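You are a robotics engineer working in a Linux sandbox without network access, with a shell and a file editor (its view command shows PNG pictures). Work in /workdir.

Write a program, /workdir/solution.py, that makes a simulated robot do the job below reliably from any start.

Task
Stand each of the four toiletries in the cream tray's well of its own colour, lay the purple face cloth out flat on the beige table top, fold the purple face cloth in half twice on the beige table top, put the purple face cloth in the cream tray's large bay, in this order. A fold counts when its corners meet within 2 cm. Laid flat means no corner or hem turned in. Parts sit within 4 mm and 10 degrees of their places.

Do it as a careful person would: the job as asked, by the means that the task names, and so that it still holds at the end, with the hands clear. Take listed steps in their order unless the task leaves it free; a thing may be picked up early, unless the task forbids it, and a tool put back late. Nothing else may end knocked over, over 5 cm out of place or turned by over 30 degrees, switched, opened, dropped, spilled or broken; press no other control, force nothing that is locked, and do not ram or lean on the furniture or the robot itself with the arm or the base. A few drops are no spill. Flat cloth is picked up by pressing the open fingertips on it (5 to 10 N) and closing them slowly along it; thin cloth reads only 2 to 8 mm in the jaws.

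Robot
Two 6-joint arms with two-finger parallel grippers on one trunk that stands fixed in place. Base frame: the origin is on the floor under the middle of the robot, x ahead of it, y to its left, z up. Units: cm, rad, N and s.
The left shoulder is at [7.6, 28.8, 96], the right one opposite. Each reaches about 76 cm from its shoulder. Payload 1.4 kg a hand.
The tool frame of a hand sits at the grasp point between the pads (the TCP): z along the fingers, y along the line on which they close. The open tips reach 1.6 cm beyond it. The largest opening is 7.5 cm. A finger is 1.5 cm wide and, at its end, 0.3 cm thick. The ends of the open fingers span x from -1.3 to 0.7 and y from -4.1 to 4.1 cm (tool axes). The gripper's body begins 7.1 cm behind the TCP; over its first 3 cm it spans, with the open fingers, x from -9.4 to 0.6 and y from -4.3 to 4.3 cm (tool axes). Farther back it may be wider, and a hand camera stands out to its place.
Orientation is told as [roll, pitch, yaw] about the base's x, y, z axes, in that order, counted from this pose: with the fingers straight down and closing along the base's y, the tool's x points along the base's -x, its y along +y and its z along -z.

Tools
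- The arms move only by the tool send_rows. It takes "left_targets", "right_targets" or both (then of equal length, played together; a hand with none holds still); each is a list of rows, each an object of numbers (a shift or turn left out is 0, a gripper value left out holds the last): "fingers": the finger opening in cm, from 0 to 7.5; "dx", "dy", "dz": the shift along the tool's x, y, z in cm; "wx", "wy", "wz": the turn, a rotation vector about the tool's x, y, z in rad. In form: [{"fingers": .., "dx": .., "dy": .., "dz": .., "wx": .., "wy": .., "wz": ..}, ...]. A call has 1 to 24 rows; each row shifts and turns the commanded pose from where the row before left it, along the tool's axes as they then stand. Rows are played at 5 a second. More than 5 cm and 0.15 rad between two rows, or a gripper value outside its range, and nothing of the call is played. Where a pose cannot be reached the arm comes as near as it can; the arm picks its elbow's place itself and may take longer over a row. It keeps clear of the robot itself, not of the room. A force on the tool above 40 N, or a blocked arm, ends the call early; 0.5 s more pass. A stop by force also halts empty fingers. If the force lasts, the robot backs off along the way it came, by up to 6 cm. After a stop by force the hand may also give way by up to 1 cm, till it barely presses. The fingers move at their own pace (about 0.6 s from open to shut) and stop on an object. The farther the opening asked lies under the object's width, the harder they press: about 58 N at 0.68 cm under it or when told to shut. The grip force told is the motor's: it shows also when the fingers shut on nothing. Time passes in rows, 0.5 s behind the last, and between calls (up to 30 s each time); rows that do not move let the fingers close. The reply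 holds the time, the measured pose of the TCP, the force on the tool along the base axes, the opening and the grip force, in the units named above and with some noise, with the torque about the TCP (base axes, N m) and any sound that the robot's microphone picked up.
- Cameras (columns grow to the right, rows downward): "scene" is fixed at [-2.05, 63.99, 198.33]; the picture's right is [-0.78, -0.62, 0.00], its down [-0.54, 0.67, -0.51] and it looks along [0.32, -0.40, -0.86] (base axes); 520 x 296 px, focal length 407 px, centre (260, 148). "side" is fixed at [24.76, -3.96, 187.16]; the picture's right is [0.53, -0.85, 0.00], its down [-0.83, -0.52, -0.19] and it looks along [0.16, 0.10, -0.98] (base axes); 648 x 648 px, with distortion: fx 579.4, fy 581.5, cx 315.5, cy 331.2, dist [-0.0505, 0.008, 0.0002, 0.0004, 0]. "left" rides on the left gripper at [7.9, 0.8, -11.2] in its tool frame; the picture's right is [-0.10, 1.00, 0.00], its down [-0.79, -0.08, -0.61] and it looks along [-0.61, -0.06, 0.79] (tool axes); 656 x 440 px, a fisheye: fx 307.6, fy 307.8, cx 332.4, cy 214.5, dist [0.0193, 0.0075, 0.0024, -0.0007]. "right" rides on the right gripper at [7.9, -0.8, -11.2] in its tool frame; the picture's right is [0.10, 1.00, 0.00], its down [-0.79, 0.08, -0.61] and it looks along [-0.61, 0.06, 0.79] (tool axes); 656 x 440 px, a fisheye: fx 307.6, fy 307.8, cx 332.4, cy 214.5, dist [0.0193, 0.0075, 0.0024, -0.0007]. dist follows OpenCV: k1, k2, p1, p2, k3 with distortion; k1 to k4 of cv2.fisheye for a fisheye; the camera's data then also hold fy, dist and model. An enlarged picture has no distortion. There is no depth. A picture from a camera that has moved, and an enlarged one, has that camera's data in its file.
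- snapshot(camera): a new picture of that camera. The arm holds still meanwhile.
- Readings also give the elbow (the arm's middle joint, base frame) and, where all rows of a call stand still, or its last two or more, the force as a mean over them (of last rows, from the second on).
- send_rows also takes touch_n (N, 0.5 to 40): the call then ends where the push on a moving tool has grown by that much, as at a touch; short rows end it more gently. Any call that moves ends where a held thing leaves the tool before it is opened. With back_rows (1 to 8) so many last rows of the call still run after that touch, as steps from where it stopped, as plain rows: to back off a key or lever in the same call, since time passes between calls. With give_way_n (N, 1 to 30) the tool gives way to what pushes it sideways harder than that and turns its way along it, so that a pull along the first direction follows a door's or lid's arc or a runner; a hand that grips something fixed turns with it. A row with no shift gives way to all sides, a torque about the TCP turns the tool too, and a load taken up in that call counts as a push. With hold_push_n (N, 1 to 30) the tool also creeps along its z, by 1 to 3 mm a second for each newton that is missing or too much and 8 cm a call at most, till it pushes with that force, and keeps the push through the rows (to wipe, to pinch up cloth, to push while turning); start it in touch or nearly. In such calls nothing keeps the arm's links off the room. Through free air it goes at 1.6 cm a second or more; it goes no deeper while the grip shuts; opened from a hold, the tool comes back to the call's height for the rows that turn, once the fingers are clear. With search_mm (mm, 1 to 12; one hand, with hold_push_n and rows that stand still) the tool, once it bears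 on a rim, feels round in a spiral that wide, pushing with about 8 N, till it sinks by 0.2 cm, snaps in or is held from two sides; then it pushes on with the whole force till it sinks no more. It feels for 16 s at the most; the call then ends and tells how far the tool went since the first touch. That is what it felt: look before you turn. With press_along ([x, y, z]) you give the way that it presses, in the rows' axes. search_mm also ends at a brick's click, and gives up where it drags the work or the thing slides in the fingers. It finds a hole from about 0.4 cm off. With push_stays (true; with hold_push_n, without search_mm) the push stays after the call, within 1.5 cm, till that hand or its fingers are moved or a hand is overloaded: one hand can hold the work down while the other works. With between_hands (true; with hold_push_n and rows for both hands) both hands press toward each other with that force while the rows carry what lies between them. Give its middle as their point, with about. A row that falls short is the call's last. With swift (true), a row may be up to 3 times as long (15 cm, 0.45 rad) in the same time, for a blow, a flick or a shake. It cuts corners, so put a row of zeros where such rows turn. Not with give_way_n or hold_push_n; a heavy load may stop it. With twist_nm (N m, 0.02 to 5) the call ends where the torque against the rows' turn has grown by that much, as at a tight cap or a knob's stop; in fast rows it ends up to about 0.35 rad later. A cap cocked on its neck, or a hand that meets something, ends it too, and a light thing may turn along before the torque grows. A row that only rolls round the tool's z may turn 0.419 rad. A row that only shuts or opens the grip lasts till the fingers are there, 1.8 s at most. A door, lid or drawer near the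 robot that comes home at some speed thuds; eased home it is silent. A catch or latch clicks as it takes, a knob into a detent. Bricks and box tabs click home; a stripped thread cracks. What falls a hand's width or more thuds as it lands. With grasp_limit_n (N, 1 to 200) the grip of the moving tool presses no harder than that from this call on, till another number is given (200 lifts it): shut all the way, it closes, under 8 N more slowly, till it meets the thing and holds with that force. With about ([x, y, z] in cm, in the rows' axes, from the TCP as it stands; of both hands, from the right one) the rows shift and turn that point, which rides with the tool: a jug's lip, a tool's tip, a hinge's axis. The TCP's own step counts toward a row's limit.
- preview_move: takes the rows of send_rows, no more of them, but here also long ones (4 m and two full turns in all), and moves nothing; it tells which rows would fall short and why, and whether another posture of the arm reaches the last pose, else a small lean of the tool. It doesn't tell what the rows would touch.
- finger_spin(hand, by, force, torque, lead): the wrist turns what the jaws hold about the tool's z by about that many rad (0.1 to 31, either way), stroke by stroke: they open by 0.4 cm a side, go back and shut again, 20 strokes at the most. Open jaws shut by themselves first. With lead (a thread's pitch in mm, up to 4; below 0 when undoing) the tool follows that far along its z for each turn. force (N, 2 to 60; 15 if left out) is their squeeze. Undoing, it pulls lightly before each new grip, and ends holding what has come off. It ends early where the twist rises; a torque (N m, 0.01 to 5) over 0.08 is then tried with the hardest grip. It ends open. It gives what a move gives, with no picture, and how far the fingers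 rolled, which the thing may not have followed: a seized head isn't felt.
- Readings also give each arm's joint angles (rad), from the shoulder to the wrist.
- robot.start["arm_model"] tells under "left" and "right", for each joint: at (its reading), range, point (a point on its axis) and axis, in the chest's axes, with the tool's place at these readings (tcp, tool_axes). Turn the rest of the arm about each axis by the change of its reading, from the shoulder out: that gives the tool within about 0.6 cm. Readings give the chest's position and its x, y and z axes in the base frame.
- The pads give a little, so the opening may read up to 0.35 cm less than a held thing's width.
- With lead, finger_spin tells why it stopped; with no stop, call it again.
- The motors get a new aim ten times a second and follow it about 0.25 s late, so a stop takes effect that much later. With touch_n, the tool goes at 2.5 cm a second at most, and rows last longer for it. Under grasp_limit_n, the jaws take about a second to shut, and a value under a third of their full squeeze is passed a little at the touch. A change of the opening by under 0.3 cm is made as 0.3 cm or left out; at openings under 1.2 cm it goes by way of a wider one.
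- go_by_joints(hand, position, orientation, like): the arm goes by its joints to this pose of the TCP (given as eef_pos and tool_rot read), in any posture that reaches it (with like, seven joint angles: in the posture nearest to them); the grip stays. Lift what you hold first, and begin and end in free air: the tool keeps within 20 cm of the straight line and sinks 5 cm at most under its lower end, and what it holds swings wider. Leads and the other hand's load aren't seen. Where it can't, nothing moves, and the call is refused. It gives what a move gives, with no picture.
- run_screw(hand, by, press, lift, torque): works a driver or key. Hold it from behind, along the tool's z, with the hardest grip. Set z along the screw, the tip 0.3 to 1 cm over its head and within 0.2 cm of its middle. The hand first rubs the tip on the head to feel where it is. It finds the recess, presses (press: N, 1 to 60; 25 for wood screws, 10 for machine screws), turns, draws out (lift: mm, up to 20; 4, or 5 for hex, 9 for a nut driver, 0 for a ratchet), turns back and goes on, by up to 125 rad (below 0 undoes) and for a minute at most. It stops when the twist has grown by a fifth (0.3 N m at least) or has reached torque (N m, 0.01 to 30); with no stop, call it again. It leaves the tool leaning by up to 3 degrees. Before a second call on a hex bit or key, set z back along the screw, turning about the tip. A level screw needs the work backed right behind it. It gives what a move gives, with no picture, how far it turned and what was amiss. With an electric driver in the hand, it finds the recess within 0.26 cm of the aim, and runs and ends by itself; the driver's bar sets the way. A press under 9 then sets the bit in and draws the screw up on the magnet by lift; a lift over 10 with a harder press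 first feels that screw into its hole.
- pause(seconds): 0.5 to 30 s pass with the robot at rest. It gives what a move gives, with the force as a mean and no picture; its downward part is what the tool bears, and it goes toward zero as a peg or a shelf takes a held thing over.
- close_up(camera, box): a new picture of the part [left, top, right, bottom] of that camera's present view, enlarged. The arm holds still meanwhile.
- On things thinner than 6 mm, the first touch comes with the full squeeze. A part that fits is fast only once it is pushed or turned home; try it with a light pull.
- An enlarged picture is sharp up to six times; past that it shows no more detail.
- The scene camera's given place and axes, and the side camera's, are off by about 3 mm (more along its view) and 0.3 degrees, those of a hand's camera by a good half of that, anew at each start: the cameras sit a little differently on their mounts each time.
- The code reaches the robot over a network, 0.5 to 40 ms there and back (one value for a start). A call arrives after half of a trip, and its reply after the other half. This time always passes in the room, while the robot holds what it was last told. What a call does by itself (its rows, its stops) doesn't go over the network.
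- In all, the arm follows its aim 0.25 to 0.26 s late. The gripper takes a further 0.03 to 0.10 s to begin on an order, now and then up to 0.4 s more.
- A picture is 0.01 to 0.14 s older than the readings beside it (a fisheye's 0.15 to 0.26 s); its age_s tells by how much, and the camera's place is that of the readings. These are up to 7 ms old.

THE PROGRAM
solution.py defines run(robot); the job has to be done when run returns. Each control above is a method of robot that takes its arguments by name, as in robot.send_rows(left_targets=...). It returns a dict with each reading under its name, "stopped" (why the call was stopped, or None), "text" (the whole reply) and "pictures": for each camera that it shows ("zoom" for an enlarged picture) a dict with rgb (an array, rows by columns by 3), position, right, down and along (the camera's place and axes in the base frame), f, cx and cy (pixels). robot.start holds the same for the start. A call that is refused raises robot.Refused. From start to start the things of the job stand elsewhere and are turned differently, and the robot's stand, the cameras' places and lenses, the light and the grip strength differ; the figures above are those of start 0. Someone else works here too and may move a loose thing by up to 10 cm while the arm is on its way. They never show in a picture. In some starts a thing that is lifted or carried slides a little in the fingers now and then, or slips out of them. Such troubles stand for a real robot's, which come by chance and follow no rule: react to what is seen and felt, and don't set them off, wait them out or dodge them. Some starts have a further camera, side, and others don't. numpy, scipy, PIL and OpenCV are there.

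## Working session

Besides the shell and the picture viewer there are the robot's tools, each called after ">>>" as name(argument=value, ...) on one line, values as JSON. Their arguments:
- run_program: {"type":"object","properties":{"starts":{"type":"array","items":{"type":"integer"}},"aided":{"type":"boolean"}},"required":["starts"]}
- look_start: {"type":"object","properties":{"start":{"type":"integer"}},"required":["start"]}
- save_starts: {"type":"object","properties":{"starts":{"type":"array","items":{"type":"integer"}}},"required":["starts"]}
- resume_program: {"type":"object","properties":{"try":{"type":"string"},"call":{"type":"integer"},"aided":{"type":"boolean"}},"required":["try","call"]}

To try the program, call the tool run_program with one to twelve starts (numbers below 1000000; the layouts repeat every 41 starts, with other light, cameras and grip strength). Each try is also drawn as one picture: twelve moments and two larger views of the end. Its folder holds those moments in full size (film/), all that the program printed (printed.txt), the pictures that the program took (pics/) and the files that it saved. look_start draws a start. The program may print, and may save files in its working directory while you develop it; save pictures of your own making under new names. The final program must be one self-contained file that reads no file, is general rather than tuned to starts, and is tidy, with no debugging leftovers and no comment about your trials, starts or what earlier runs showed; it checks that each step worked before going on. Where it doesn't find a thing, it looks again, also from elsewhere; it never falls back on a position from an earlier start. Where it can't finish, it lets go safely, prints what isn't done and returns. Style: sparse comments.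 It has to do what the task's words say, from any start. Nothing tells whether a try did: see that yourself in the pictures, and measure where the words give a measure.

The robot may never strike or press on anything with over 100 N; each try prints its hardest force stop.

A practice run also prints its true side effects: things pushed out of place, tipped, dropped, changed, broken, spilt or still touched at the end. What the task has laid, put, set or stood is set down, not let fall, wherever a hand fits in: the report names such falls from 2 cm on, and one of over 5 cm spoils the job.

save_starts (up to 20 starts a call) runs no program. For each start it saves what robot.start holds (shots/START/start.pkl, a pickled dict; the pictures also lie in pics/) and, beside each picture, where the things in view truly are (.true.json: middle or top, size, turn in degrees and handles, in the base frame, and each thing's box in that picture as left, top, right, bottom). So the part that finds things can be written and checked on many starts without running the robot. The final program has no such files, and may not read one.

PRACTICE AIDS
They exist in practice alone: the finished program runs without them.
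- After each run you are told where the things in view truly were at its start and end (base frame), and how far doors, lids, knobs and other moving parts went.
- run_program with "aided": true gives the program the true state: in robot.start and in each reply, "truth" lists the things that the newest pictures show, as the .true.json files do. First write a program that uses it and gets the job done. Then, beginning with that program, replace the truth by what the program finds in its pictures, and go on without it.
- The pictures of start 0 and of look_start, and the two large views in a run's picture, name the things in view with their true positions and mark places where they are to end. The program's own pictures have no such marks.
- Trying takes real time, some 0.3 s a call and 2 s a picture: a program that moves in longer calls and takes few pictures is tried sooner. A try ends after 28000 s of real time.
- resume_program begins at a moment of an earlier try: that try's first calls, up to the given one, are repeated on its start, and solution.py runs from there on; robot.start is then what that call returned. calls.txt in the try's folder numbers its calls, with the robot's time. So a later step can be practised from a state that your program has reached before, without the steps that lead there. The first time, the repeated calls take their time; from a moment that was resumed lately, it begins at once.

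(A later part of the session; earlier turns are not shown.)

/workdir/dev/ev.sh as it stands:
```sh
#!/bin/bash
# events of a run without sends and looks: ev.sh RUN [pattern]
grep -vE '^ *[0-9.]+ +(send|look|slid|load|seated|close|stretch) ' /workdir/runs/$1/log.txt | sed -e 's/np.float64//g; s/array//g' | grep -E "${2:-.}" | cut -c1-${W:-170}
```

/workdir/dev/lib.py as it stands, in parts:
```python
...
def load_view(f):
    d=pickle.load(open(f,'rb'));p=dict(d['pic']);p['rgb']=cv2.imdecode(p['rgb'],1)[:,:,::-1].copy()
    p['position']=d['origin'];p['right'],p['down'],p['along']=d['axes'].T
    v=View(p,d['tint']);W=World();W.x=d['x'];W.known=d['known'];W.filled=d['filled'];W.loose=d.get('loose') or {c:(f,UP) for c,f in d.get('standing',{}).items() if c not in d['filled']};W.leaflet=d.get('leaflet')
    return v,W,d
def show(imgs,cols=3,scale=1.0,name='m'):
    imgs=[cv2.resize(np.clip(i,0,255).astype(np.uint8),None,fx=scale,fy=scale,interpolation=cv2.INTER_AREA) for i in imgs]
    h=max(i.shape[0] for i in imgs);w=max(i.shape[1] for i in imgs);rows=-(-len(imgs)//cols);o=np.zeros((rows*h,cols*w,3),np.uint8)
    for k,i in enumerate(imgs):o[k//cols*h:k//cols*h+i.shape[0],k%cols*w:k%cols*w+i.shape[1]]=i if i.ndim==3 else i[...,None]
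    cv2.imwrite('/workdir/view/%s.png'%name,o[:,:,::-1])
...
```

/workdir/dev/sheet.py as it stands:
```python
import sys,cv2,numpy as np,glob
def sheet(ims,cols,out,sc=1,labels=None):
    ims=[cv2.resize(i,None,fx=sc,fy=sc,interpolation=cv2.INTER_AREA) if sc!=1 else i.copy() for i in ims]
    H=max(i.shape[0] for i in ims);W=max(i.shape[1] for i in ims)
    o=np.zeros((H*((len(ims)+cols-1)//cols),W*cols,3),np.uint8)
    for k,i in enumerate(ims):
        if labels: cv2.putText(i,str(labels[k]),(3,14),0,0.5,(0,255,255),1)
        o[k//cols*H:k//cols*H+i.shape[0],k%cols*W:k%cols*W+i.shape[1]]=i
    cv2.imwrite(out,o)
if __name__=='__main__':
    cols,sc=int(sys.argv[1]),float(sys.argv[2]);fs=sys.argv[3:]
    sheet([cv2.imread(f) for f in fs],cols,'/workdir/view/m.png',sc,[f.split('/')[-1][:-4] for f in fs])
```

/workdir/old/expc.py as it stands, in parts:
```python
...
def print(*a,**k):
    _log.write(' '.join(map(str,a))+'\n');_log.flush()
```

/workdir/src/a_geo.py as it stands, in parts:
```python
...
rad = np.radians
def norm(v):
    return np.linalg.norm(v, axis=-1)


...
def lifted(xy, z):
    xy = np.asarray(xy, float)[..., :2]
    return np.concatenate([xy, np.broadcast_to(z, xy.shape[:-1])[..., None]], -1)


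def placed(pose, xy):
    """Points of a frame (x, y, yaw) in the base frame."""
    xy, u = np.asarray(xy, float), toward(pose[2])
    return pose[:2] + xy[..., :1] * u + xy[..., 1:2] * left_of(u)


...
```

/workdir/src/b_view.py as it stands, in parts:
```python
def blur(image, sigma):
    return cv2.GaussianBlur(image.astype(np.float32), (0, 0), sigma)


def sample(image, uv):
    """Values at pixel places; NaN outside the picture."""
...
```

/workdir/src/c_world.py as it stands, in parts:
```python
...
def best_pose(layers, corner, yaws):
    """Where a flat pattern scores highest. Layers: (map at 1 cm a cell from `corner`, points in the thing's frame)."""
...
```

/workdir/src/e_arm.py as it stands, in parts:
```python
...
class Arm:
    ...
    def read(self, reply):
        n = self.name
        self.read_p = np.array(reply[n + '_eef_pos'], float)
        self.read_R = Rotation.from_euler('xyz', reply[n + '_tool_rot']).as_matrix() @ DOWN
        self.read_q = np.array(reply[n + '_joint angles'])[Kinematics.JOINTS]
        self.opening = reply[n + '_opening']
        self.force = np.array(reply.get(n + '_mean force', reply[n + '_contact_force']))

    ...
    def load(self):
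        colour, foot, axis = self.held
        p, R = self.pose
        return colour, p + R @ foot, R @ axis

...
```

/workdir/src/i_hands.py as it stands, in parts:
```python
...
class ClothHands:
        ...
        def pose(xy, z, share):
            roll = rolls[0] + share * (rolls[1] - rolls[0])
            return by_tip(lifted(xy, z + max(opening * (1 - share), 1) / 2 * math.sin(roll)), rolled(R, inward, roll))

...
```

```bash
cd /workdir; export OMP_NUM_THREADS=1; cat > dev/t0.py <<'E'
exec(open('/workdir/dev/lib.py').read())
L=pickle.load(open('dev/layouts.pkl','rb'))
for s in range(41):
    l=L[s];pose=np.r_[l['leaf'][:2],rad(l['leaf'][2])];e=placed(pose,[[-9.7,-21],[-9.7,21]])
    print(s,l['leaf'],e.round().tolist(),'kit',l['tray'],'red',np.round(l['red']).tolist(),'cloth',np.mean(l['cloth'],0)[:2].round())
for run in sorted(glob.glob('runs/01[67]*')+glob.glob('runs/025*')):
    fs=sorted(glob.glob(run+'/v*.pkl'));s=int(run.split('start')[1])%41
    if fs: print(run,L[s]['leaf'],[None if (d:=pickle.load(open(f,'rb'))).get('leaflet') is None else (d['leaflet']*[1,1,57.3]).round().tolist() for f in (fs[min(7,len(fs)-1)],fs[len(fs)//2],fs[-1])])
E
python3 dev/t0.py
```

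```text
0 [81. 25.  0.] [[71.0, 4.0], [71.0, 46.0]] kit [49.3, 29.2, -165.0] red [37.0, -26.0, -83.0] cloth [ 66. -22.]
1 [78. 49. 18.] [[75.0, 26.0], [62.0, 66.0]] kit [40.5, 56.8, -103.0] red [34.0, -6.0, -75.0] cloth [58. -7.]
2 [74.  26.1  5. ] [[66.0, 4.0], [63.0, 46.0]] kit [42.5, 34.0, 16.0] red [32.0, -16.0, -70.0] cloth [ 61. -21.]
3 [75.7 46.2 -7. ] [[64.0, 27.0], [69.0, 68.0]] kit [39.9, 57.6, -90.0] red [33.0, -11.0, -106.0] cloth [56. -9.]
4 [77. 45.  6.] [[70.0, 23.0], [65.0, 65.0]] kit [42.4, 38.4, -169.0] red [34.0, -20.0, -95.0] cloth [ 65. -21.]
5 [76. 38. -3.] [[65.0, 18.0], [67.0, 59.0]] kit [46.2, 29.8, 10.0] red [31.0, -22.0, -88.0] cloth [ 58. -21.]
6 [75. 29.  3.] [[66.0, 8.0], [64.0, 49.0]] kit [43.0, 37.5, -79.0] red [37.0, -28.0, -90.0] cloth [ 59. -26.]
7 [75. 48. 12.] [[70.0, 25.0], [61.0, 67.0]] kit [40.0, 38.2, 12.0] red [34.0, -12.0, -67.0] cloth [ 61. -12.]
8 [69.8 44.1 -6. ] [[58.0, 24.0], [62.0, 66.0]] kit [37.8, 44.5, -81.0] red [30.0, -19.0, -100.0] cloth [ 57. -23.]
9 [ 78.  42. -12.] [[64.0, 23.0], [73.0, 65.0]] kit [44.1, 62.8, -85.0] red [33.0, -1.0, -77.0] cloth [60. -4.]
10 [76. 24. -9.] [[63.0, 5.0], [70.0, 46.0]] kit [42.9, 34.6, -81.0] red [34.0, -29.0, -73.0] cloth [ 58. -23.]
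11 [82. 31.  3.] [[73.0, 10.0], [71.0, 51.0]] kit [48.0, 39.6, 6.0] red [36.0, -27.0, -101.0] cloth [ 62. -28.]
12 [72.2 35.8  8. ] [[66.0, 14.0], [60.0, 55.0]] kit [37.9, 51.9, 9.0] red [30.0, -15.0, -94.0] cloth [ 54. -11.]
13 [83. 14.  6.] [[76.0, -8.0], [71.0, 34.0]] kit [46.7, 30.0, -74.0] red [36.0, -33.0, -97.0] cloth [ 63. -26.]
14 [ 76.  20. -12.] [[62.0, 1.0], [71.0, 43.0]] kit [42.0, 26.5, -99.0] red [36.0, -25.0, -81.0] cloth [ 63. -26.]
15 [71.3 30.6  3. ] [[63.0, 9.0], [61.0, 51.0]] kit [40.1, 48.5, -78.0] red [28.0, -11.0, -102.0] cloth [ 60. -13.]
16 [78. 39.  0.] [[68.0, 18.0], [68.0, 60.0]] kit [43.0, 55.3, -89.0] red [36.0, -8.0, -88.0] cloth [ 57. -13.]
17 [ 77.  36. -18.] [[61.0, 19.0], [74.0, 59.0]] kit [40.5, 57.1, -99.0] red [34.0, -10.0, -77.0] cloth [59. -6.]
18 [79. 29. -6.] [[67.0, 9.0], [72.0, 51.0]] kit [45.6, 38.9, 9.0] red [34.0, -23.0, -91.0] cloth [ 61. -25.]
19 [72. 41.  6.] [[65.0, 19.0], [60.0, 61.0]] kit [35.1, 59.0, -78.0] red [30.0, -13.0, -96.0] cloth [ 52. -16.]
20 [77. 44.  3.] [[68.0, 23.0], [66.0, 64.0]] kit [46.9, 44.2, -87.0] red [33.0, -16.0, -99.0] cloth [ 63. -14.]
21 [75. 48. -3.] [[64.0, 28.0], [66.0, 69.0]] kit [43.6, 64.5, -68.0] red [35.0, -5.0, -74.0] cloth [57.  4.]
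22 [77. 33. 12.] [[72.0, 10.0], [63.0, 52.0]] kit [41.7, 42.9, 168.0] red [31.0, -12.0, -87.0] cloth [ 58. -11.]
23 [75. 35.  3.] [[66.0, 14.0], [64.0, 55.0]] kit [40.1, 57.9, -80.0] red [34.0, -13.0, -98.0] cloth [ 60. -13.]
24 [71.8 38.5 -5. ] [[60.0, 18.0], [64.0, 60.0]] kit [42.9, 50.1, 179.0] red [30.0, -14.0, -76.0] cloth [ 51. -19.]
25 [82. 22.  0.] [[72.0, 1.0], [72.0, 43.0]] kit [50.6, 34.2, -167.0] red [36.0, -26.0, -74.0] cloth [ 67. -26.]
26 [82. 32.  6.] [[75.0, 10.0], [70.0, 52.0]] kit [48.3, 31.1, -172.0] red [36.0, -24.0, -86.0] cloth [ 64. -20.]
27 [82. 43. -9.] [[69.0, 24.0], [76.0, 65.0]] kit [48.9, 56.3, -5.0] red [40.0, -5.0, -82.0] cloth [62.  2.]
28 [80. 28. -6.] [[68.0, 8.0], [73.0, 50.0]] kit [46.8, 28.7, -80.0] red [37.0, -38.0, -87.0] cloth [ 66. -27.]
29 [71.3 33.   5. ] [[63.0, 11.0], [60.0, 53.0]] kit [36.1, 52.0, -80.0] red [26.0, -13.0, -92.0] cloth [54. -6.]
30 [72. 36.  0.] [[62.0, 15.0], [62.0, 57.0]] kit [36.9, 34.4, 161.0] red [31.0, -18.0, -88.0] cloth [ 52. -21.]
31 [ 81.  25. -18.] [[65.0, 8.0], [78.0, 48.0]] kit [45.7, 47.8, -4.0] red [40.0, -20.0, -85.0] cloth [ 62. -15.]
32 [78. 43.  9.] [[72.0, 21.0], [65.0, 62.0]] kit [45.1, 40.8, 169.0] red [33.0, -21.0, -91.0] cloth [ 61. -14.]
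33 [ 78.  38. -12.] [[64.0, 19.0], [73.0, 61.0]] kit [41.9, 42.3, 73.0] red [31.0, -21.0, -96.0] cloth [ 60. -15.]
34 [71.8 29.4  2. ] [[63.0, 8.0], [61.0, 50.0]] kit [35.6, 52.6, -101.0] red [30.0, -13.0, -97.0] cloth [ 62. -15.]
35 [78. 22.  6.] [[71.0, 0.0], [66.0, 42.0]] kit [39.2, 40.5, -92.0] red [34.0, -26.0, -109.0] cloth [ 56. -30.]
36 [82. 16.  6.] [[75.0, -6.0], [70.0, 36.0]] kit [47.5, 30.4, -80.0] red [36.0, -34.0, -88.0] cloth [ 64. -29.]
37 [71.6 21.7  1. ] [[62.0, 1.0], [62.0, 43.0]] kit [41.3, 41.0, -95.0] red [30.0, -20.0, -76.0] cloth [ 55. -24.]
38 [78. 31. 15.] [[74.0, 8.0], [63.0, 49.0]] kit [38.9, 37.0, 1.0] red [33.0, -20.0, -109.0] cloth [ 62. -22.]
39 [71. 49.  0.] [[61.0, 28.0], [61.0, 70.0]] kit [38.3, 53.0, -24.0] red [28.0, -15.0, -80.0] cloth [54. -6.]
40 [82. 25.  3.] [[73.0, 4.0], [71.0, 45.0]] kit [49.5, 24.3, 78.0] red [36.0, -26.0, -87.0] cloth [ 64. -20.]
runs/016_start12 [72.2 35.8  8. ] [None, None, None]
runs/016_start13 [83. 14.  6.] [None, None, None]
runs/016_start27 [82. 43. -9.] [None, None, None]
runs/016_start5 [76. 38. -3.] [None, None, None]
runs/017_start10 [76. 24. -9.] [None, None, None]
runs/017_start11 [82. 31.  3.] [None, None, None]
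runs/017_start12 [72.2 35.8  8. ] [None, None, None]
runs/017_start28 [80. 28. -6.] [None, None, None]
runs/017_start36 [82. 16.  6.] [None, None, None]
runs/017_start6 [75. 29.  3.] [None, None, None]
runs/025_start0 [81. 25.  0.] [[108.0, 46.0, 0.0], [108.0, 46.0, 0.0], [30.0, 4.0, 0.0]]
runs/025_start21 [75. 48. -3.] [[75.0, 48.0, 0.0], [75.0, 48.0, 0.0], [75.0, 49.0, -3.0]]
runs/025_start27 [82. 43. -9.] [[82.0, 45.0, -9.0], [82.0, 45.0, -9.0], [82.0, 45.0, -9.0]]
runs/025_start34 [71.8 29.4  2. ] [[72.0, 29.0, 3.0], [71.0, 28.0, 0.0], [71.0, 30.0, 0.0]]
runs/025_start5 [76. 38. -3.] [[75.0, 40.0, -3.0], [75.0, 39.0, -3.0], [75.0, 39.0, -3.0]]
runs/025_start6 [75. 29.  3.] [[74.0, 29.0, 3.0], [74.0, 29.0, 3.0], [74.0, 30.0, 0.0]]
```

```bash
cd /workdir; export OMP_NUM_THREADS=1; cat > dev/t0.py <<'E'
exec(open('/workdir/dev/lib.py').read())
ims=[]
for n in (1,3,5,7):
    v,W,d=load_view('runs/025_start0/v%03d.pkl'%n)
    print(v.tint, W.pose('table'))
    ims+=[v.raw,np.dstack([v.paper,v.table,v.burnt])*255,np.clip(128+v.coolness*800,0,255)]
show(ims,3,0.6)
E
python3 dev/t0.py
```

```text
[1.07 1.   0.83] [60.  23.5  0. ]
[1.07 1.   0.83] [59.97 23.13 -0.  ]
[1.07 1.   0.83] [64.57 22.98 -0.  ]
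[1.07 1.   0.83] [64.53 23.   -0.  ]
```

View /workdir/view/m.png

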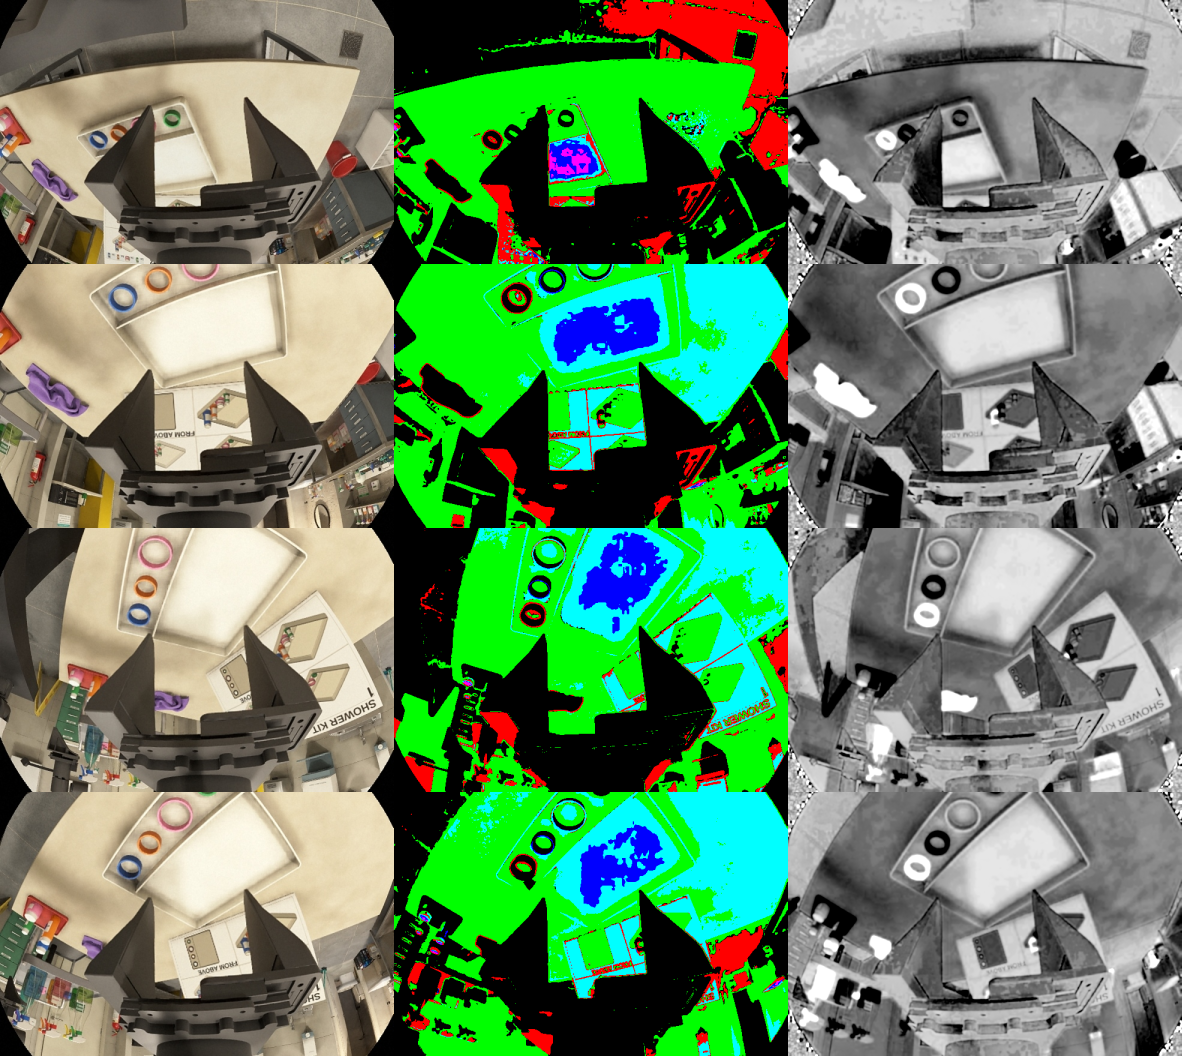

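```bash
cd /workdir; export OMP_NUM_THREADS=1; cat > dev/t0.py <<'E'
exec(open('/workdir/dev/lib.py').read())
L=pickle.load(open('dev/layouts.pkl','rb'))
class Fixed:
    def __init__(s,p):
        s.p=p;s.raw=p['rgb'];s.origin=np.array(p['position']);s.hidden=np.zeros(s.raw.shape[:2],bool)
    def project(s,pts):
        p=s.p;d=(pts-p['position'])@np.array([p[k] for k in ('right','down','along')]).T
        a=d[...,:2]/np.maximum(d[...,2:],1)
        return [p['cx'],p['cy']]+p['f']*a*(1+p.get('dist',[0])[0]*np.minimum((a*a).sum(-1,keepdims=True),1))
    def at(s,im,pts): return sample(im,s.project(pts))
H=np.array([0,3,8,13,18,23,26.5])
G=np.stack(np.mgrid[45:110:0.5,-35:100:0.5],-1)
def maps(v):
    lg=np.log(blur(v.raw,0.6)+8);f=np.dstack([lg.mean(2),2.5*(lg[...,2]-lg[...,0])]).astype(np.float32);f[v.hidden]=np.nan
    out=[]
    for h in H:
        r=v.at(f,lifted(G,74+h));a,b=(norm(np.roll(r,1,ax)-np.roll(r,-1,ax)) for ax in (0,1))
        if h not in (0,26.5): a,b=b,a
        a,b=np.tanh(a/0.15),np.tanh(b/0.15)
        out.append(a-np.minimum(b,a) if h in (0,26.5) else a)
    return np.array(out)
def find(views,table):
    M=np.array([maps(v) for v in views]);M=M-np.array([[blur(np.nan_to_num(m),5) for m in mm] for mm in M])
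    M=np.nansum(M,0)/(np.isfinite(M).sum(0)+0.5)
    M=np.array([blur(m,1.0)[::2,::2] for m in M]);layers=[]
    for h,m in zip(H,M):
        x=-9.65+0.48*h
        layers.append((m*(1.5 if h in (0,26.5) else 0.6),np.c_[np.full(21,x),np.linspace(-20,20,21)] if h in (0,26.5) else np.array([[x,-21],[x,21]])))
    return best_pose(layers,G[0,0],rad(np.arange(-30,31,2)))
for s in range(0,60):
    st=pickle.load(open('shots/%d/start.pkl'%s,'rb'));P=st['pictures'];l=L[s%41]
    o=[]
    for cams in (['scene'],['scene','side']):
        sc,p=find([Fixed(P[c]) for c in cams],l['table']);o+=[round(sc,2),(p*[1,1,57.3]-l['leaf']).round().tolist()]
    print(s,*o,end=' | ' if s%2==0 else '\n')
E
time python3 dev/t0.py
```

```text
0 0.89 [1.0, 0.0, 0.0] 0.97 [1.0, 0.0, 0.0] | 1 0.66 [1.0, -51.0, -18.0] 0.76 [0.0, 1.0, 0.0]
2 0.96 [-3.0, 44.0, -5.0] 0.93 [3.0, -0.0, -1.0] | 3 0.88 [1.0, -0.0, 1.0] 0.91 [1.0, 1.0, 1.0]
4 0.62 [5.0, -40.0, -6.0] 0.74 [2.0, 1.0, 2.0] | 5 0.97 [1.0, 1.0, 3.0] 1.02 [1.0, 1.0, 3.0]
6 0.71 [-6.0, 8.0, 15.0] 0.81 [2.0, 0.0, 1.0] | 7 0.86 [0.0, 24.0, -10.0] 0.91 [-1.0, 24.0, -10.0]
8 0.67 [-15.0, -29.0, 4.0] 0.58 [-15.0, -29.0, 4.0] | 9 0.67 [2.0, -1.0, -2.0] 0.67 [0.0, 1.0, 2.0]
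10 0.63 [-7.0, 9.0, 23.0] 0.83 [1.0, -1.0, -1.0] | 11 0.79 [2.0, 0.0, -5.0] 0.91 [0.0, 0.0, -3.0]
12 0.67 [3.0, 1.0, 0.0] 0.82 [1.0, 0.0, 0.0] | 13 1.0 [0.0, 0.0, -2.0] 1.0 [0.0, -1.0, -2.0]
14 0.9 [4.0, 45.0, 12.0] 0.83 [4.0, 39.0, 12.0] | 15 0.48 [-5.0, 17.0, 19.0] 0.69 [3.0, -1.0, 1.0]
16 0.84 [2.0, 2.0, 0.0] 0.86 [-1.0, -1.0, 2.0] | 17 0.61 [32.0, 23.0, 14.0] 0.67 [0.0, 0.0, -0.0]
18 0.59 [-10.0, 11.0, 30.0] 0.93 [0.0, 0.0, -0.0] | 19 0.59 [-1.0, -44.0, -26.0] 0.86 [-1.0, 0.0, 0.0]
20 0.83 [2.0, -1.0, 1.0] 0.74 [0.0, 0.0, 1.0] | 21 1.2 [1.0, 1.0, 1.0] 1.19 [1.0, 0.0, 3.0]
22 0.74 [0.0, 0.0, 0.0] 0.95 [0.0, 0.0, 0.0] | 23 0.73 [-20.0, 38.0, -3.0] 0.78 [2.0, -1.0, 1.0]
24 0.68 [-4.0, 4.0, 3.0] 0.91 [0.0, 0.0, 1.0] | 25 0.57 [1.0, -3.0, 6.0] 0.96 [0.0, 0.0, -2.0]
26 0.67 [1.0, -46.0, -6.0] 0.95 [0.0, 0.0, 2.0] | 27 0.56 [-9.0, 9.0, 27.0] 0.77 [0.0, 0.0, 1.0]
28 0.55 [0.0, -1.0, 4.0] 0.9 [2.0, -1.0, 2.0] | 29 0.62 [2.0, 2.0, 7.0] 0.71 [1.0, 0.0, -1.0]
30 0.74 [8.0, -5.0, 0.0] 0.98 [0.0, 0.0, 0.0] | 31 0.58 [18.0, -10.0, 14.0] 0.72 [0.0, 1.0, 2.0]
32 0.75 [0.0, 4.0, -11.0] 0.9 [-1.0, -1.0, -1.0] | 33 0.77 [0.0, 0.0, -0.0] 0.83 [0.0, 0.0, 2.0]
34 0.7 [5.0, -2.0, -4.0] 0.67 [0.0, 1.0, 0.0] | 35 0.74 [2.0, 4.0, -12.0] 0.78 [2.0, 4.0, -12.0]
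36 0.61 [3.0, 7.0, -6.0] 0.88 [0.0, 0.0, 2.0] | 37 0.74 [-1.0, 0.0, -1.0] 1.02 [-1.0, 0.0, -1.0]
38 0.72 [-1.0, -2.0, 13.0] 0.81 [-1.0, 0.0, 5.0] | 39 1.18 [0.0, 1.0, 0.0] 1.0 [0.0, 0.0, 0.0]
40 0.64 [-4.0, -38.0, -23.0] 0.85 [0.0, 0.0, -1.0] | 41 1.01 [2.0, -1.0, 0.0] 1.14 [-1.0, 0.0, -2.0]
42 0.67 [-1.0, 4.0, -12.0] 0.88 [1.0, 1.0, 0.0] | 43 0.72 [2.0, -0.0, 3.0] 0.8 [2.0, -0.0, 3.0]
44 0.71 [2.0, -0.0, -3.0] 0.68 [0.0, -0.0, -1.0] | 45 0.82 [1.0, -1.0, 0.0] 0.95 [0.0, 0.0, 0.0]
46 0.61 [-8.0, -29.0, 21.0] 0.9 [2.0, 0.0, 1.0] | 47 0.8 [1.0, 0.0, -1.0] 1.05 [1.0, 0.0, -1.0]
48 0.72 [7.0, -41.0, -8.0] 0.68 [2.0, 0.0, 2.0] | 49 0.74 [3.0, -1.0, -0.0] 0.82 [1.0, -0.0, 2.0]
50 0.81 [1.0, 3.0, -10.0] 0.86 [1.0, 0.0, -0.0] | 51 0.72 [3.0, 0.0, 1.0] 0.87 [2.0, 0.0, -1.0]
52 0.85 [-3.0, 34.0, -5.0] 0.99 [1.0, 0.0, -3.0] | 53 0.71 [2.0, 0.0, 2.0] 0.91 [2.0, 0.0, 2.0]
54 0.85 [1.0, 0.0, 0.0] 0.87 [1.0, 0.0, 0.0] | 55 0.58 [11.0, -4.0, 12.0] 0.76 [0.0, 0.0, 2.0]
56 0.69 [3.0, -1.0, -3.0] 0.85 [1.0, 0.0, -1.0] | 57 0.99 [2.0, 0.0, 0.0] 0.93 [2.0, 0.0, 0.0]
58 0.47 [-1.0, -35.0, -8.0] 0.56 [2.0, -2.0, -2.0] | 59 0.7 [2.0, 0.0, -0.0] 0.9 [2.0, 0.0, -0.0]
real	0m12.438s
user	0m11.954s
sys	0m0.470s
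```

```bash
cd /workdir; export OMP_NUM_THREADS=1; python3 - <<'E'
s=open('dev/t0.py').read()
s=s[:s.index('H=np.array')]+'''
H=np.array([0,3,8,13,18,23,26.5])
G=np.stack(np.mgrid[50:100:0.5,-35:100:0.5],-1)
def maps(v):
    lg=np.log(blur(v.raw,0.7)+8);f=np.dstack([lg.mean(2),2.5*(lg[...,2]-lg[...,0])]).astype(np.float32);f[v.hidden]=np.nan
    out=[]
    for h in H:
        r=v.at(f,lifted(G,74+h));a,b=(np.tanh(norm(np.roll(r,1,ax)-np.roll(r,-1,ax))/0.12) for ax in (0,1))
        out.append([a,b])
    return np.array(out)
def find(views,table,w):
    M=np.array([maps(v) for v in views]);seen=np.isfinite(M).sum(0);M=np.nansum(M,0)/(seen+0.3)
    layers=[];c=lambda m,s=1.0:blur(m,s)[::2,::2]
    for h,(a,b),n in zip(H,M,seen):
        x=-9.65+0.48*h;row=np.c_[np.full(21,x),np.linspace(-19,19,21)]
        if h==0: layers+=[(w[0]*c(a-np.minimum(a,b)),row),(-w[1]*c(a+b),row-[2,0])]
        elif h==26.5: layers+=[(w[2]*c(a-np.minimum(a,b)),row)]
        else: layers+=[(w[3]*c(b),np.array([[x,-21],[x,21]])),(-w[4]*c(a+b),np.array([[x,-23],[x,23]])),(w[5]*c(a+b,3),row)]
    return best_pose(layers,G[0,0],rad(np.arange(-30,31,2)))
for run in sorted(glob.glob('runs/01[67]*')+glob.glob('runs/025*')):
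    fs=sorted(glob.glob(run+'/v*.pkl'))[:8];s=int(run.split('start')[1]);l=L[s%41]
    P=pickle.load(open('shots/%d/start.pkl'%s,'rb'))['pictures'];V=[load_view(f)[0] for f in fs];o=[]
    for vs,w in ((V,(1.5,.5,1,.5,.15,.3)),(V+[Fixed(P['scene'])],(1.5,.5,1,.5,.15,.3)),(V+[Fixed(P['scene'])],(1.5,.5,1,.5,.15,0))):
        sc,p=find(vs,l['table'],w);o+=[round(sc,2),(p*[1,1,57.3]-l['leaf']).round().tolist()]
    print(run,*o)
'''
open('dev/t1.py','w').write(s)
E
time python3 dev/t1.py
```

```text
runs/016_start12 2.67 [1.0, 0.0, 2.0] 2.57 [1.0, 0.0, 2.0] 1.4 [1.0, 0.0, 2.0]
runs/016_start13 2.4 [-1.0, -1.0, -4.0] 2.72 [-1.0, 0.0, -4.0] 1.55 [-1.0, 0.0, -2.0]
runs/016_start27 2.71 [-22.0, -57.0, 11.0] 2.74 [-22.0, -57.0, 7.0] 1.33 [0.0, 0.0, -1.0]
runs/016_start5 2.47 [-16.0, -14.0, 1.0] 2.73 [0.0, 1.0, 1.0] 1.56 [0.0, 1.0, 1.0]
runs/017_start10 2.38 [0.0, 0.0, 1.0] 2.53 [-1.0, 0.0, -1.0] 1.23 [0.0, 0.0, -1.0]
runs/017_start11 2.76 [0.0, 0.0, -1.0] 2.9 [0.0, 0.0, -1.0] 1.65 [0.0, 0.0, -1.0]
runs/017_start12 2.76 [1.0, 0.0, 2.0] 2.62 [1.0, 0.0, 2.0] 1.45 [1.0, 0.0, 2.0]
runs/017_start28 2.43 [0.0, -1.0, 2.0] 2.56 [0.0, -1.0, 2.0] 1.29 [0.0, -1.0, 2.0]
runs/017_start36 2.45 [1.0, 1.0, -2.0] 2.45 [1.0, 1.0, 2.0] 1.34 [1.0, 1.0, 2.0]
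runs/017_start6 2.5 [0.0, 0.0, 1.0] 2.66 [0.0, 0.0, 1.0] 1.37 [0.0, 0.0, 1.0]
runs/025_start0 2.59 [-21.0, -39.0, 0.0] 2.71 [0.0, 0.0, 2.0] 1.53 [0.0, 0.0, 2.0]
runs/025_start21 2.67 [-15.0, -62.0, 5.0] 2.84 [1.0, 1.0, 1.0] 1.63 [1.0, 1.0, 1.0]
runs/025_start27 2.77 [-24.0, -57.0, 9.0] 2.77 [-22.0, -57.0, 11.0] 1.26 [-22.0, -57.0, 11.0]
runs/025_start34 2.57 [-13.0, -43.0, -4.0] 2.79 [-12.0, -43.0, -2.0] 1.57 [-12.0, 49.0, -4.0]
runs/025_start5 2.51 [-16.0, -14.0, 1.0] 2.75 [0.0, 1.0, 1.0] 1.58 [0.0, 1.0, 1.0]
runs/025_start6 2.4 [0.0, 0.0, 1.0] 2.59 [0.0, 0.0, -1.0] 1.29 [0.0, 0.0, 1.0]
real	0m40.030s
user	0m35.080s
sys	0m0.625s
```

```bash
cd /workdir; export OMP_NUM_THREADS=1; python3 - <<'E'
s=open('dev/t1.py').read()
s=s.replace("    return best_pose(layers,G[0,0],rad(np.arange(-30,31,2)))","""    g=G[::2,::2];pri=np.where((g[...,0]>table[0]+8)&(np.abs(g[...,1]-table[1])<38),0,-9).astype(np.float32)
    sc,p=best_pose(layers+[(pri,np.zeros((1,2)))],G[0,0],rad(np.arange(-30,31,2)))
    pri[norm(g-p[:2])<6]=-9
    return sc-best_pose(layers+[(pri,np.zeros((1,2)))],G[0,0],rad(np.arange(-30,31,2)))[0],p""")
s=s.replace("((V,(1.5,.5,1,.5,.15,.3)),(V+[Fixed(P['scene'])],(1.5,.5,1,.5,.15,.3)),(V+[Fixed(P['scene'])],(1.5,.5,1,.5,.15,0)))","((V+[Fixed(P['scene'])],(1.5,.5,1,.5,.15,.3)),(V+[Fixed(P['scene'])],(1.5,.5,1,.5,.15,.1)),(V+[Fixed(P['scene'])],(1.5,.7,1,.5,.25,.15)),(V+[Fixed(P['scene']),Fixed(P['side'])],(1.5,.7,1,.5,.25,.15)))")
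open('dev/t1.py','w').write(s)
E
time python3 dev/t1.py
```

```text
runs/016_start12 0.33 [1.0, 0.0, 2.0] 0.31 [1.0, 0.0, 2.0] 0.32 [1.0, 0.0, 2.0] 0.44 [1.0, 0.0, 2.0]
runs/016_start13 0.53 [-1.0, 0.0, -4.0] 0.44 [-1.0, 0.0, -2.0] 0.22 [-1.0, 0.0, -4.0] 0.34 [-1.0, -1.0, -4.0]
runs/016_start27 0.26 [0.0, 0.0, -1.0] 0.24 [0.0, 0.0, -1.0] 0.21 [0.0, 0.0, -1.0] 0.12 [0.0, 0.0, 1.0]
runs/016_start5 0.65 [0.0, 1.0, 1.0] 0.61 [0.0, 1.0, 1.0] 0.51 [0.0, 1.0, 1.0] 0.35 [1.0, 1.0, 1.0]
runs/017_start10 0.22 [-1.0, 0.0, -1.0] 0.19 [0.0, 0.0, -1.0] 0.15 [-1.0, 0.0, -1.0] 0.32 [-1.0, 0.0, -1.0]
runs/017_start11 0.45 [0.0, 0.0, -1.0] 0.45 [0.0, 0.0, -1.0] 0.38 [0.0, 0.0, -1.0] 0.42 [-1.0, 0.0, -1.0]
runs/017_start12 0.4 [1.0, 0.0, 2.0] 0.37 [1.0, 0.0, 2.0] 0.37 [1.0, 0.0, 2.0] 0.49 [1.0, 0.0, 2.0]
runs/017_start28 0.25 [0.0, -1.0, 2.0] 0.23 [0.0, -1.0, 2.0] 0.21 [0.0, -1.0, 2.0] 0.17 [0.0, -1.0, 2.0]
runs/017_start36 0.17 [1.0, 1.0, 2.0] 0.19 [1.0, 1.0, 2.0] 0.05 [1.0, 1.0, 2.0] 0.24 [0.0, 0.0, 4.0]
runs/017_start6 0.36 [0.0, 0.0, 1.0] 0.35 [0.0, 0.0, 1.0] 0.25 [0.0, 0.0, 1.0] 0.28 [0.0, 0.0, -3.0]
runs/025_start0 0.34 [0.0, 0.0, 2.0] 0.44 [0.0, 0.0, 2.0] 0.39 [0.0, 0.0, 2.0] 0.52 [0.0, 0.0, 0.0]
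runs/025_start21 0.53 [1.0, 1.0, 1.0] 0.53 [1.0, 1.0, 1.0] 0.5 [1.0, 1.0, 1.0] 0.4 [1.0, 1.0, 1.0]
runs/025_start27 0.17 [0.0, 0.0, 1.0] 0.15 [0.0, 0.0, 1.0] 0.19 [-1.0, 1.0, 1.0] 0.15 [0.0, 0.0, 1.0]
runs/025_start34 0.28 [0.0, 1.0, 0.0] 0.28 [0.0, 1.0, 0.0] 0.19 [0.0, 1.0, -2.0] 0.17 [0.0, 1.0, 0.0]
runs/025_start5 0.66 [0.0, 1.0, 1.0] 0.62 [0.0, 1.0, 1.0] 0.51 [0.0, 1.0, 1.0] 0.35 [1.0, 1.0, 1.0]
runs/025_start6 0.33 [0.0, 0.0, -1.0] 0.31 [0.0, 0.0, -1.0] 0.21 [0.0, 0.0, 1.0] 0.26 [0.0, 0.0, -3.0]
real	0m50.661s
user	0m49.335s
sys	0m0.521s
```

```bash
cd /workdir; for s in 5 6 21; do echo == $s; W=150 dev/ev.sh 025_start$s 'OUTLINE|TROUBLE|PINCH|SCOOP|BOTTLES' | sed -e 's/, 7[4-9]\.[0-9]\]/]/g; s/seen//; s/area//' | cut -c1-135 | head -42; done
```

```text
== 5
228.6 BOTTLES 177 {'blue': ([0.1, -0.1], 74.4), 'orange': ([0.0, -0.1], 74.4), 'pink': ([0.1, -0.0], 74.4), 'green': ([-0.2, 0.0], 74.4
244.9 OUTLINE 1  1.0  0.35 open 0.34 [[60.1, -19.8], [70.1, -14.3], [55.0, -31.6], [45.9, -17.1]] call 188
262.6  PINCH [('r', 0.55, [0.2, -0.5], [1.0, -0.0, 10.0], 16, 0)]
271.7 OUTLINE 3  1.0  0.54 open 0.53 [[58.8, -5.2], [60.1, -20.8], [37.6, -1.8], [45.2, 9.6]] call 200
285.1  PINCH [('l', 0.52, [0.3, 0.3], [1.0, -0.0, 9.0], -43, 5), ('r', 0.48, [0.5, 0.5], [-0.0, 0.0, 5.0], 11, 25)]
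301.4 OUTLINE 6  1.0  1.02 open 0.99 [[57.7, -17.2], [28.5, -18.3], [26.9, 10.1], [55.7, 12.5]] call 215
314.8  PINCH [('l', 0.48, [0.1, -1.0], [2.0, -1.0, 6.0], -21, 15), ('r', 0.33, [0.4, 1.1], [1.0, 2.0, 6.0], 15, 20)]
330.9 OUTLINE 9  1.0  0.96 open 0.95 [[58.9, -18.4], [33.0, -20.7], [29.0, 8.0], [58.3, 10.0]] call 230
345.5  PINCH [('l', 0.37, [-0.2, -0.3], [1.0, -1.0, 11.0], -43, 0), ('r', 0.67, [1.4, 0.2], [-1.0, 1.0, 15.0], -269, 0)]
363.8 OUTLINE 12  1.0  0.85 open 0.83 [[53.8, -18.6], [28.4, -16.8], [27.8, 8.5], [55.7, 10.7]] call 245
377.0  PINCH [('l', 0.37, [0.2, -0.4], [-2.0, 0.0, 6.0], -23, 20), ('r', 0.3, [0.0, 0.5], [-0.0, 1.0, 7.0], 15, 10)]
393.4 OUTLINE 15  1.0  1.03 open 1.0 [[58.3, -17.8], [28.7, -18.3], [28.8, 11.6], [58.0, 10.9]] call 260
407.2  PINCH [('l', 0.33, [-0.0, -0.4], [-3.0, 1.0, 5.0], -46, 25), ('r', 0.41, [-0.0, 0.5], [1.0, 0.0, 6.0], 44, 20)]
418.1 OUTLINE 20  1.0  0.54 open 0.53 [[27.0, -18.0], [29.7, -18.5], [27.9, 10.6], [25.0, 9.6]] call 275
430.7  SCOOP right 0.41 shift -0.08 facing 4 lean 20 [-2. -2.  7.] [[27.1, -18.1], [29.7, -18.5], [29.6, 10.3], [26.5, 10.6]]
430.7 TROUBLE 282 the fingers did not get all layers 
437.6 OUTLINE 21  1.0  0.55 open 0.54 [[27.1, -18.1], [29.7, -18.5], [28.3, 10.8], [25.3, 10.3]] call 287
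450.7  SCOOP right 0.41 shift -0.01 facing 5 lean 20 [-1.  1.  8.] [[27.0, -17.8], [29.7, -18.2], [29.6, 10.3], [26.8, 11.0]]
450.7 TROUBLE 294 the fingers did not get all layers 
457.7 OUTLINE 22  1.0  0.54 open 0.53 [[27.0, -17.5], [29.7, -17.9], [28.5, 11.3], [25.5, 10.9]] call 299
470.7  PINCH [('l', 0.63, [0.6, 0.3], [0.0, -0.0, 16.0], -44, 0), ('r', 0.7, [0.2, -0.3], [-1.0, -1.0, 19.0], 32, 0)]
472.0 TROUBLE 306 the cloth has left the fingers 
477.9 OUTLINE 25  1.0  0.54 open 0.53 [[28.3, -18.9], [29.1, -18.1], [27.6, 10.7], [24.5, 9.7]] call 312
491.1  PINCH [('l', 0.7, [0.6, -0.1], [-1.0, 0.0, 18.0], -58, 0), ('r', 0.85, [-0.3, 0.7], [-1.0, 0.0, 18.0], 28, 0)]
511.5 OUTLINE 28  1.0  0.53 open 0.5 [[27.8, -18.0], [29.5, -16.2], [30.7, -1.3], [28.8, 10.6]] call 327
520.9  PINCH [('l', 0.48, [-0.2, -0.5], [-1.0, 0.0, 9.0], -32, 0), ('r', 0.41, [-0.3, 0.6], [1.0, 1.0, 11.0], 20, 0)]
537.6 OUTLINE 31  1.0  0.54 open 0.5 [[43.8, -17.6], [45.8, -19.7], [44.6, 10.0], [45.5, 11.9]] call 343
546.3  PINCH [('l', 0.37, [-0.3, -0.3], [1.0, -1.0, 9.0], -26, 5), ('r', 0.44, [0.2, 0.6], [-2.0, -0.0, 8.0], 14, 20)]
== 6
257.2 BOTTLES 155 {'blue': ([-0.3, -0.1], 74.4), 'orange': ([-0.1, -0.1], 74.4), 'pink': ([0.1, 0.1], 74.4), 'green': ([0.0, 0.1], 74.4
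262.1 OUTLINE 1  1.0  0.38 open 0.36 [[61.2, -25.7], [68.8, -16.4], [60.4, -35.8], [46.8, -27.6]] call 158
276.4  PINCH [('r', 0.23, [-0.1, -0.0], [1.0, -0.0, 9.0], 3, 0)]
278.2 TROUBLE 165 the cloth has left the fingers 
285.6 OUTLINE 3  1.0  0.4 open 0.38 [[61.2, -25.7], [68.8, -16.4], [60.5, -36.0], [45.6, -27.9]] call 170
299.8  PINCH [('r', 0.34, [-0.0, -0.0], [0.0, -0.0, 8.0], 2, 0)]
309.6 OUTLINE 5  1.0  0.59 open 0.58 [[55.9, -0.9], [67.8, -10.3], [41.0, -13.5], [45.2, 14.7]] call 182
322.8  PINCH [('l', 0.39, [-0.3, -0.4], [1.0, -1.0, 7.0], -23, 0), ('r', 0.44, [-0.2, 0.3], [0.0, 0.0, 9.0], 24, 0)]
338.5 OUTLINE 8  1.0  0.99 open 0.97 [[56.4, 16.7], [57.7, -13.0], [28.5, -14.3], [27.7, 14.3]] call 197
348.6  PINCH [('l', 0.23, [-0.1, -0.5], [-2.0, 0.0, 6.0], -41, 15), ('r', 0.21, [0.4, 0.8], [2.0, 1.0, 6.0], 49, 25)]
360.3 OUTLINE 13  1.0  0.53 open 0.51 [[26.5, 13.5], [25.4, -15.0], [27.5, -15.4], [27.1, 14.0]] call 212
371.8  SCOOP right 0.68 shift 0.05 facing -2 lean 0 [-0. -3. 12.] [[26.7, 12.7], [27.6, -15.9], [29.7, -15.4], [27.3, 13.3]]
383.5 OUTLINE 15  1.0  0.28 open 0.28 [[26.7, 13.1], [26.0, 13.0], [28.5, 10.9], [27.3, 13.6]] call 227
394.8  PINCH [('l', 0.36, [0.1, -0.1], [-1.0, 1.0, 20.0], -40, 0)]
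407.8 OUTLINE 17  1.0  0.37 open 0.38 [[28.9, 9.6], [36.7, -16.4], [40.6, -17.3], [26.6, 5.3]] call 240
421.4  PINCH [('l', 0.36, [-0.5, -0.5], [0.0, -1.0, 13.0], -43, 0), ('r', 0.73, [-0.1, 0.3], [1.0, 1.0, 8.0], 29, 5)]
441.2 OUTLINE 20  1.0  0.7 open 0.65 [[56.0, 16.3], [45.2, -9.7], [47.0, -21.5], [36.7, 6.2]] call 259
450.9  PINCH [('l', 0.0, [-0.1, -0.4], [1.0, -1.0, 8.0], -37, 0), ('r', 0.39, [-0.2, 0.6], [1.0, 1.0, 7.0], 14, 0)]
461.6  PINCH [('l', 0.29, [0.1, 0.0], [0.0, -0.0, 9.0], -37, 0)]
463.3 TROUBLE 271 the cloth has left the fingers 
468.9 OUTLINE 24  1.0  0.68 open 0.66 [[54.8, 16.2], [45.0, -10.2], [45.4, -21.8], [35.6, 4.9]] call 277
478.1  PINCH [('l', 0.34, [0.1, -0.1], [0.0, -0.0, 9.0], -39, 0), ('r', 0.39, [-0.3, 0.4], [3.0, 1.0, 8.0], 14, 0)]
493.9 OUTLINE 27  1.0  1.0 open 0.98 [[56.4, 14.1], [56.9, -15.7], [27.5, -14.5], [27.6, 14.0]] call 292
503.6  PINCH [('l', 0.0, [-0.2, -0.7], [-3.0, 1.0, 7.0], -46, 20), ('r', 0.34, [0.0, 0.6], [2.0, 1.0, 6.0], 44, 20)]
514.3  PINCH [('l', 0.31, [0.1, -0.3], [-1.0, 0.0, 6.0], -46, 20)]
516.0 TROUBLE 304 the cloth has left the fingers 
521.0 OUTLINE 31  1.0  1.02 open 1.0 [[57.7, 12.9], [56.9, -16.0], [28.1, -14.9], [28.3, 14.5]] call 309
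530.9  PINCH [('l', 0.23, [-0.2, -0.4], [-4.0, 1.0, 7.0], -47, 20), ('r', 0.36, [0.1, 0.6], [1.0, 0.0, 7.0], 43, 20)]
541.9 OUTLINE 36  1.0  0.53 open 0.51 [[28.4, 14.1], [25.0, -13.0], [27.6, -14.4], [28.8, 14.4]] call 324
553.7  SCOOP right 0.7 shift 0.04 facing -7 lean 0 [-2. -4. 13.] [[28.7, 13.5], [26.1, -12.9], [29.0, -14.0], [29.1, 13.8]]
== 21
189.3 BOTTLES 138 {'blue': ([-0.2, -0.1], 74.4), 'orange': ([-0.0, 0.0], 74.4), 'pink': ([0.1, 0.0], 74.4), 'green': ([0.2, 0.1], 74.4)
207.3 OUTLINE 1  1.0  0.4 open 0.38 [[59.7, 3.6], [71.3, 5.1], [51.6, -2.7], [47.0, 10.4]] call 150
221.2  PINCH [('l', 0.23, [-0.1, -0.3], [1.0, -1.0, 7.0], -27, 5)]
234.2 OUTLINE 3  1.0  0.59 open 0.57 [[56.8, 12.3], [67.0, 7.7], [41.1, 10.5], [44.5, 31.9]] call 163
246.8  PINCH [('l', 0.4, [0.2, -0.5], [1.0, -0.0, 10.0], -1, 0), ('r', 0.65, [0.2, 0.5], [1.0, 2.0, 6.0], 47, 15)]
266.1 OUTLINE 6  1.0  0.73 open 0.7 [[49.0, 32.0], [48.2, 3.1], [28.8, 10.2], [27.2, 32.9]] call 178
275.0  PINCH [('l', 0.38, [-0.0, -0.5], [1.0, -0.0, 9.0], 1, 0), ('r', 0.35, [0.1, 0.8], [0.0, 0.0, 6.0], 40, 20)]
290.9 OUTLINE 9  1.0  0.98 open 0.96 [[57.7, 34.5], [57.4, 6.1], [28.2, 6.7], [30.7, 35.9]] call 193
303.7  PINCH [('l', 0.38, [0.1, -0.6], [-0.0, -0.0, 17.0], 10, 0), ('r', 0.5, [0.0, 0.3], [1.0, 2.0, 8.0], 58, 0)]
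317.9 OUTLINE 12  1.0  0.79 open 0.77 [[50.8, 35.4], [50.0, 6.3], [27.5, 5.9], [27.1, 34.1]] call 207
330.8  PINCH [('l', 0.65, [0.2, -0.5], [2.0, -1.0, 8.0], 5, 0), ('r', 0.35, [0.3, 0.9], [-1.0, -0.0, 4.0], 41, 30)]
346.7 OUTLINE 15  1.0  0.89 open 0.87 [[57.7, 34.1], [57.4, 5.8], [33.0, 4.8], [31.0, 34.3]] call 222
356.3  PINCH [('l', 0.38, [0.2, -1.0], [-0.0, -1.0, 19.0], 6, 0), ('r', 0.38, [0.3, 0.6], [-1.0, -0.0, 8.0], 52, 5)]
375.9 OUTLINE 18  1.0  0.76 open 0.75 [[50.2, 34.5], [49.8, 5.6], [27.4, 5.7], [27.3, 34.2]] call 237
384.3  PINCH [('l', 0.4, [0.3, -0.8], [-1.0, -0.0, 22.0], 19, 0), ('r', 0.35, [0.1, -0.1], [1.0, 1.0, 8.0], 58, 0)]
398.5 OUTLINE 21  1.0  0.73 open 0.71 [[48.7, 34.8], [48.6, 5.9], [27.3, 5.5], [26.8, 33.8]] call 251
406.9  PINCH [('l', 0.4, [-0.1, -0.6], [3.0, -0.0, 9.0], 5, 0), ('r', 0.35, [0.4, 0.9], [2.0, 2.0, 4.0], 42, 25)]
422.7 OUTLINE 24  1.0  0.98 open 0.94 [[57.8, 33.8], [57.4, 5.5], [29.9, 4.9], [29.4, 34.1]] call 266
432.6  PINCH [('l', 0.28, [-0.3, -0.3], [-1.0, -0.0, 7.0], -45, 20), ('r', 0.28, [0.2, 0.5], [1.0, 0.0, 3.0], 45, 40)]
444.0 OUTLINE 29  1.0  0.54 open 0.52 [[28.6, 34.1], [26.0, 6.0], [28.8, 4.9], [29.3, 34.1]] call 281
460.2  SCOOP left 0.6 shift -0.1 facing -5 lean 0 [-1.  2. 12.] [[29.5, 34.5], [26.2, 6.6], [29.0, 5.5], [30.3, 34.5]]
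475.6 OUTLINE 31  1.0  0.29 open 0.29 [[25.9, 7.4], [26.1, 6.3], [28.9, 5.2], [25.4, 10.9]] call 298
495.8  PINCH [('l', 0.65, [-0.1, -0.1], [1.0, -0.0, 9.0], -34, 0)]
513.0 OUTLINE 33  1.0  0.31 open 0.3 [[43.8, 11.2], [39.2, 18.3], [49.7, 20.3], [43.8, 13.2]] call 313
528.9  PINCH [('l', 0.47, [0.4, 0.6], [-0.0, 1.0, 16.0], -25, 0)]
```

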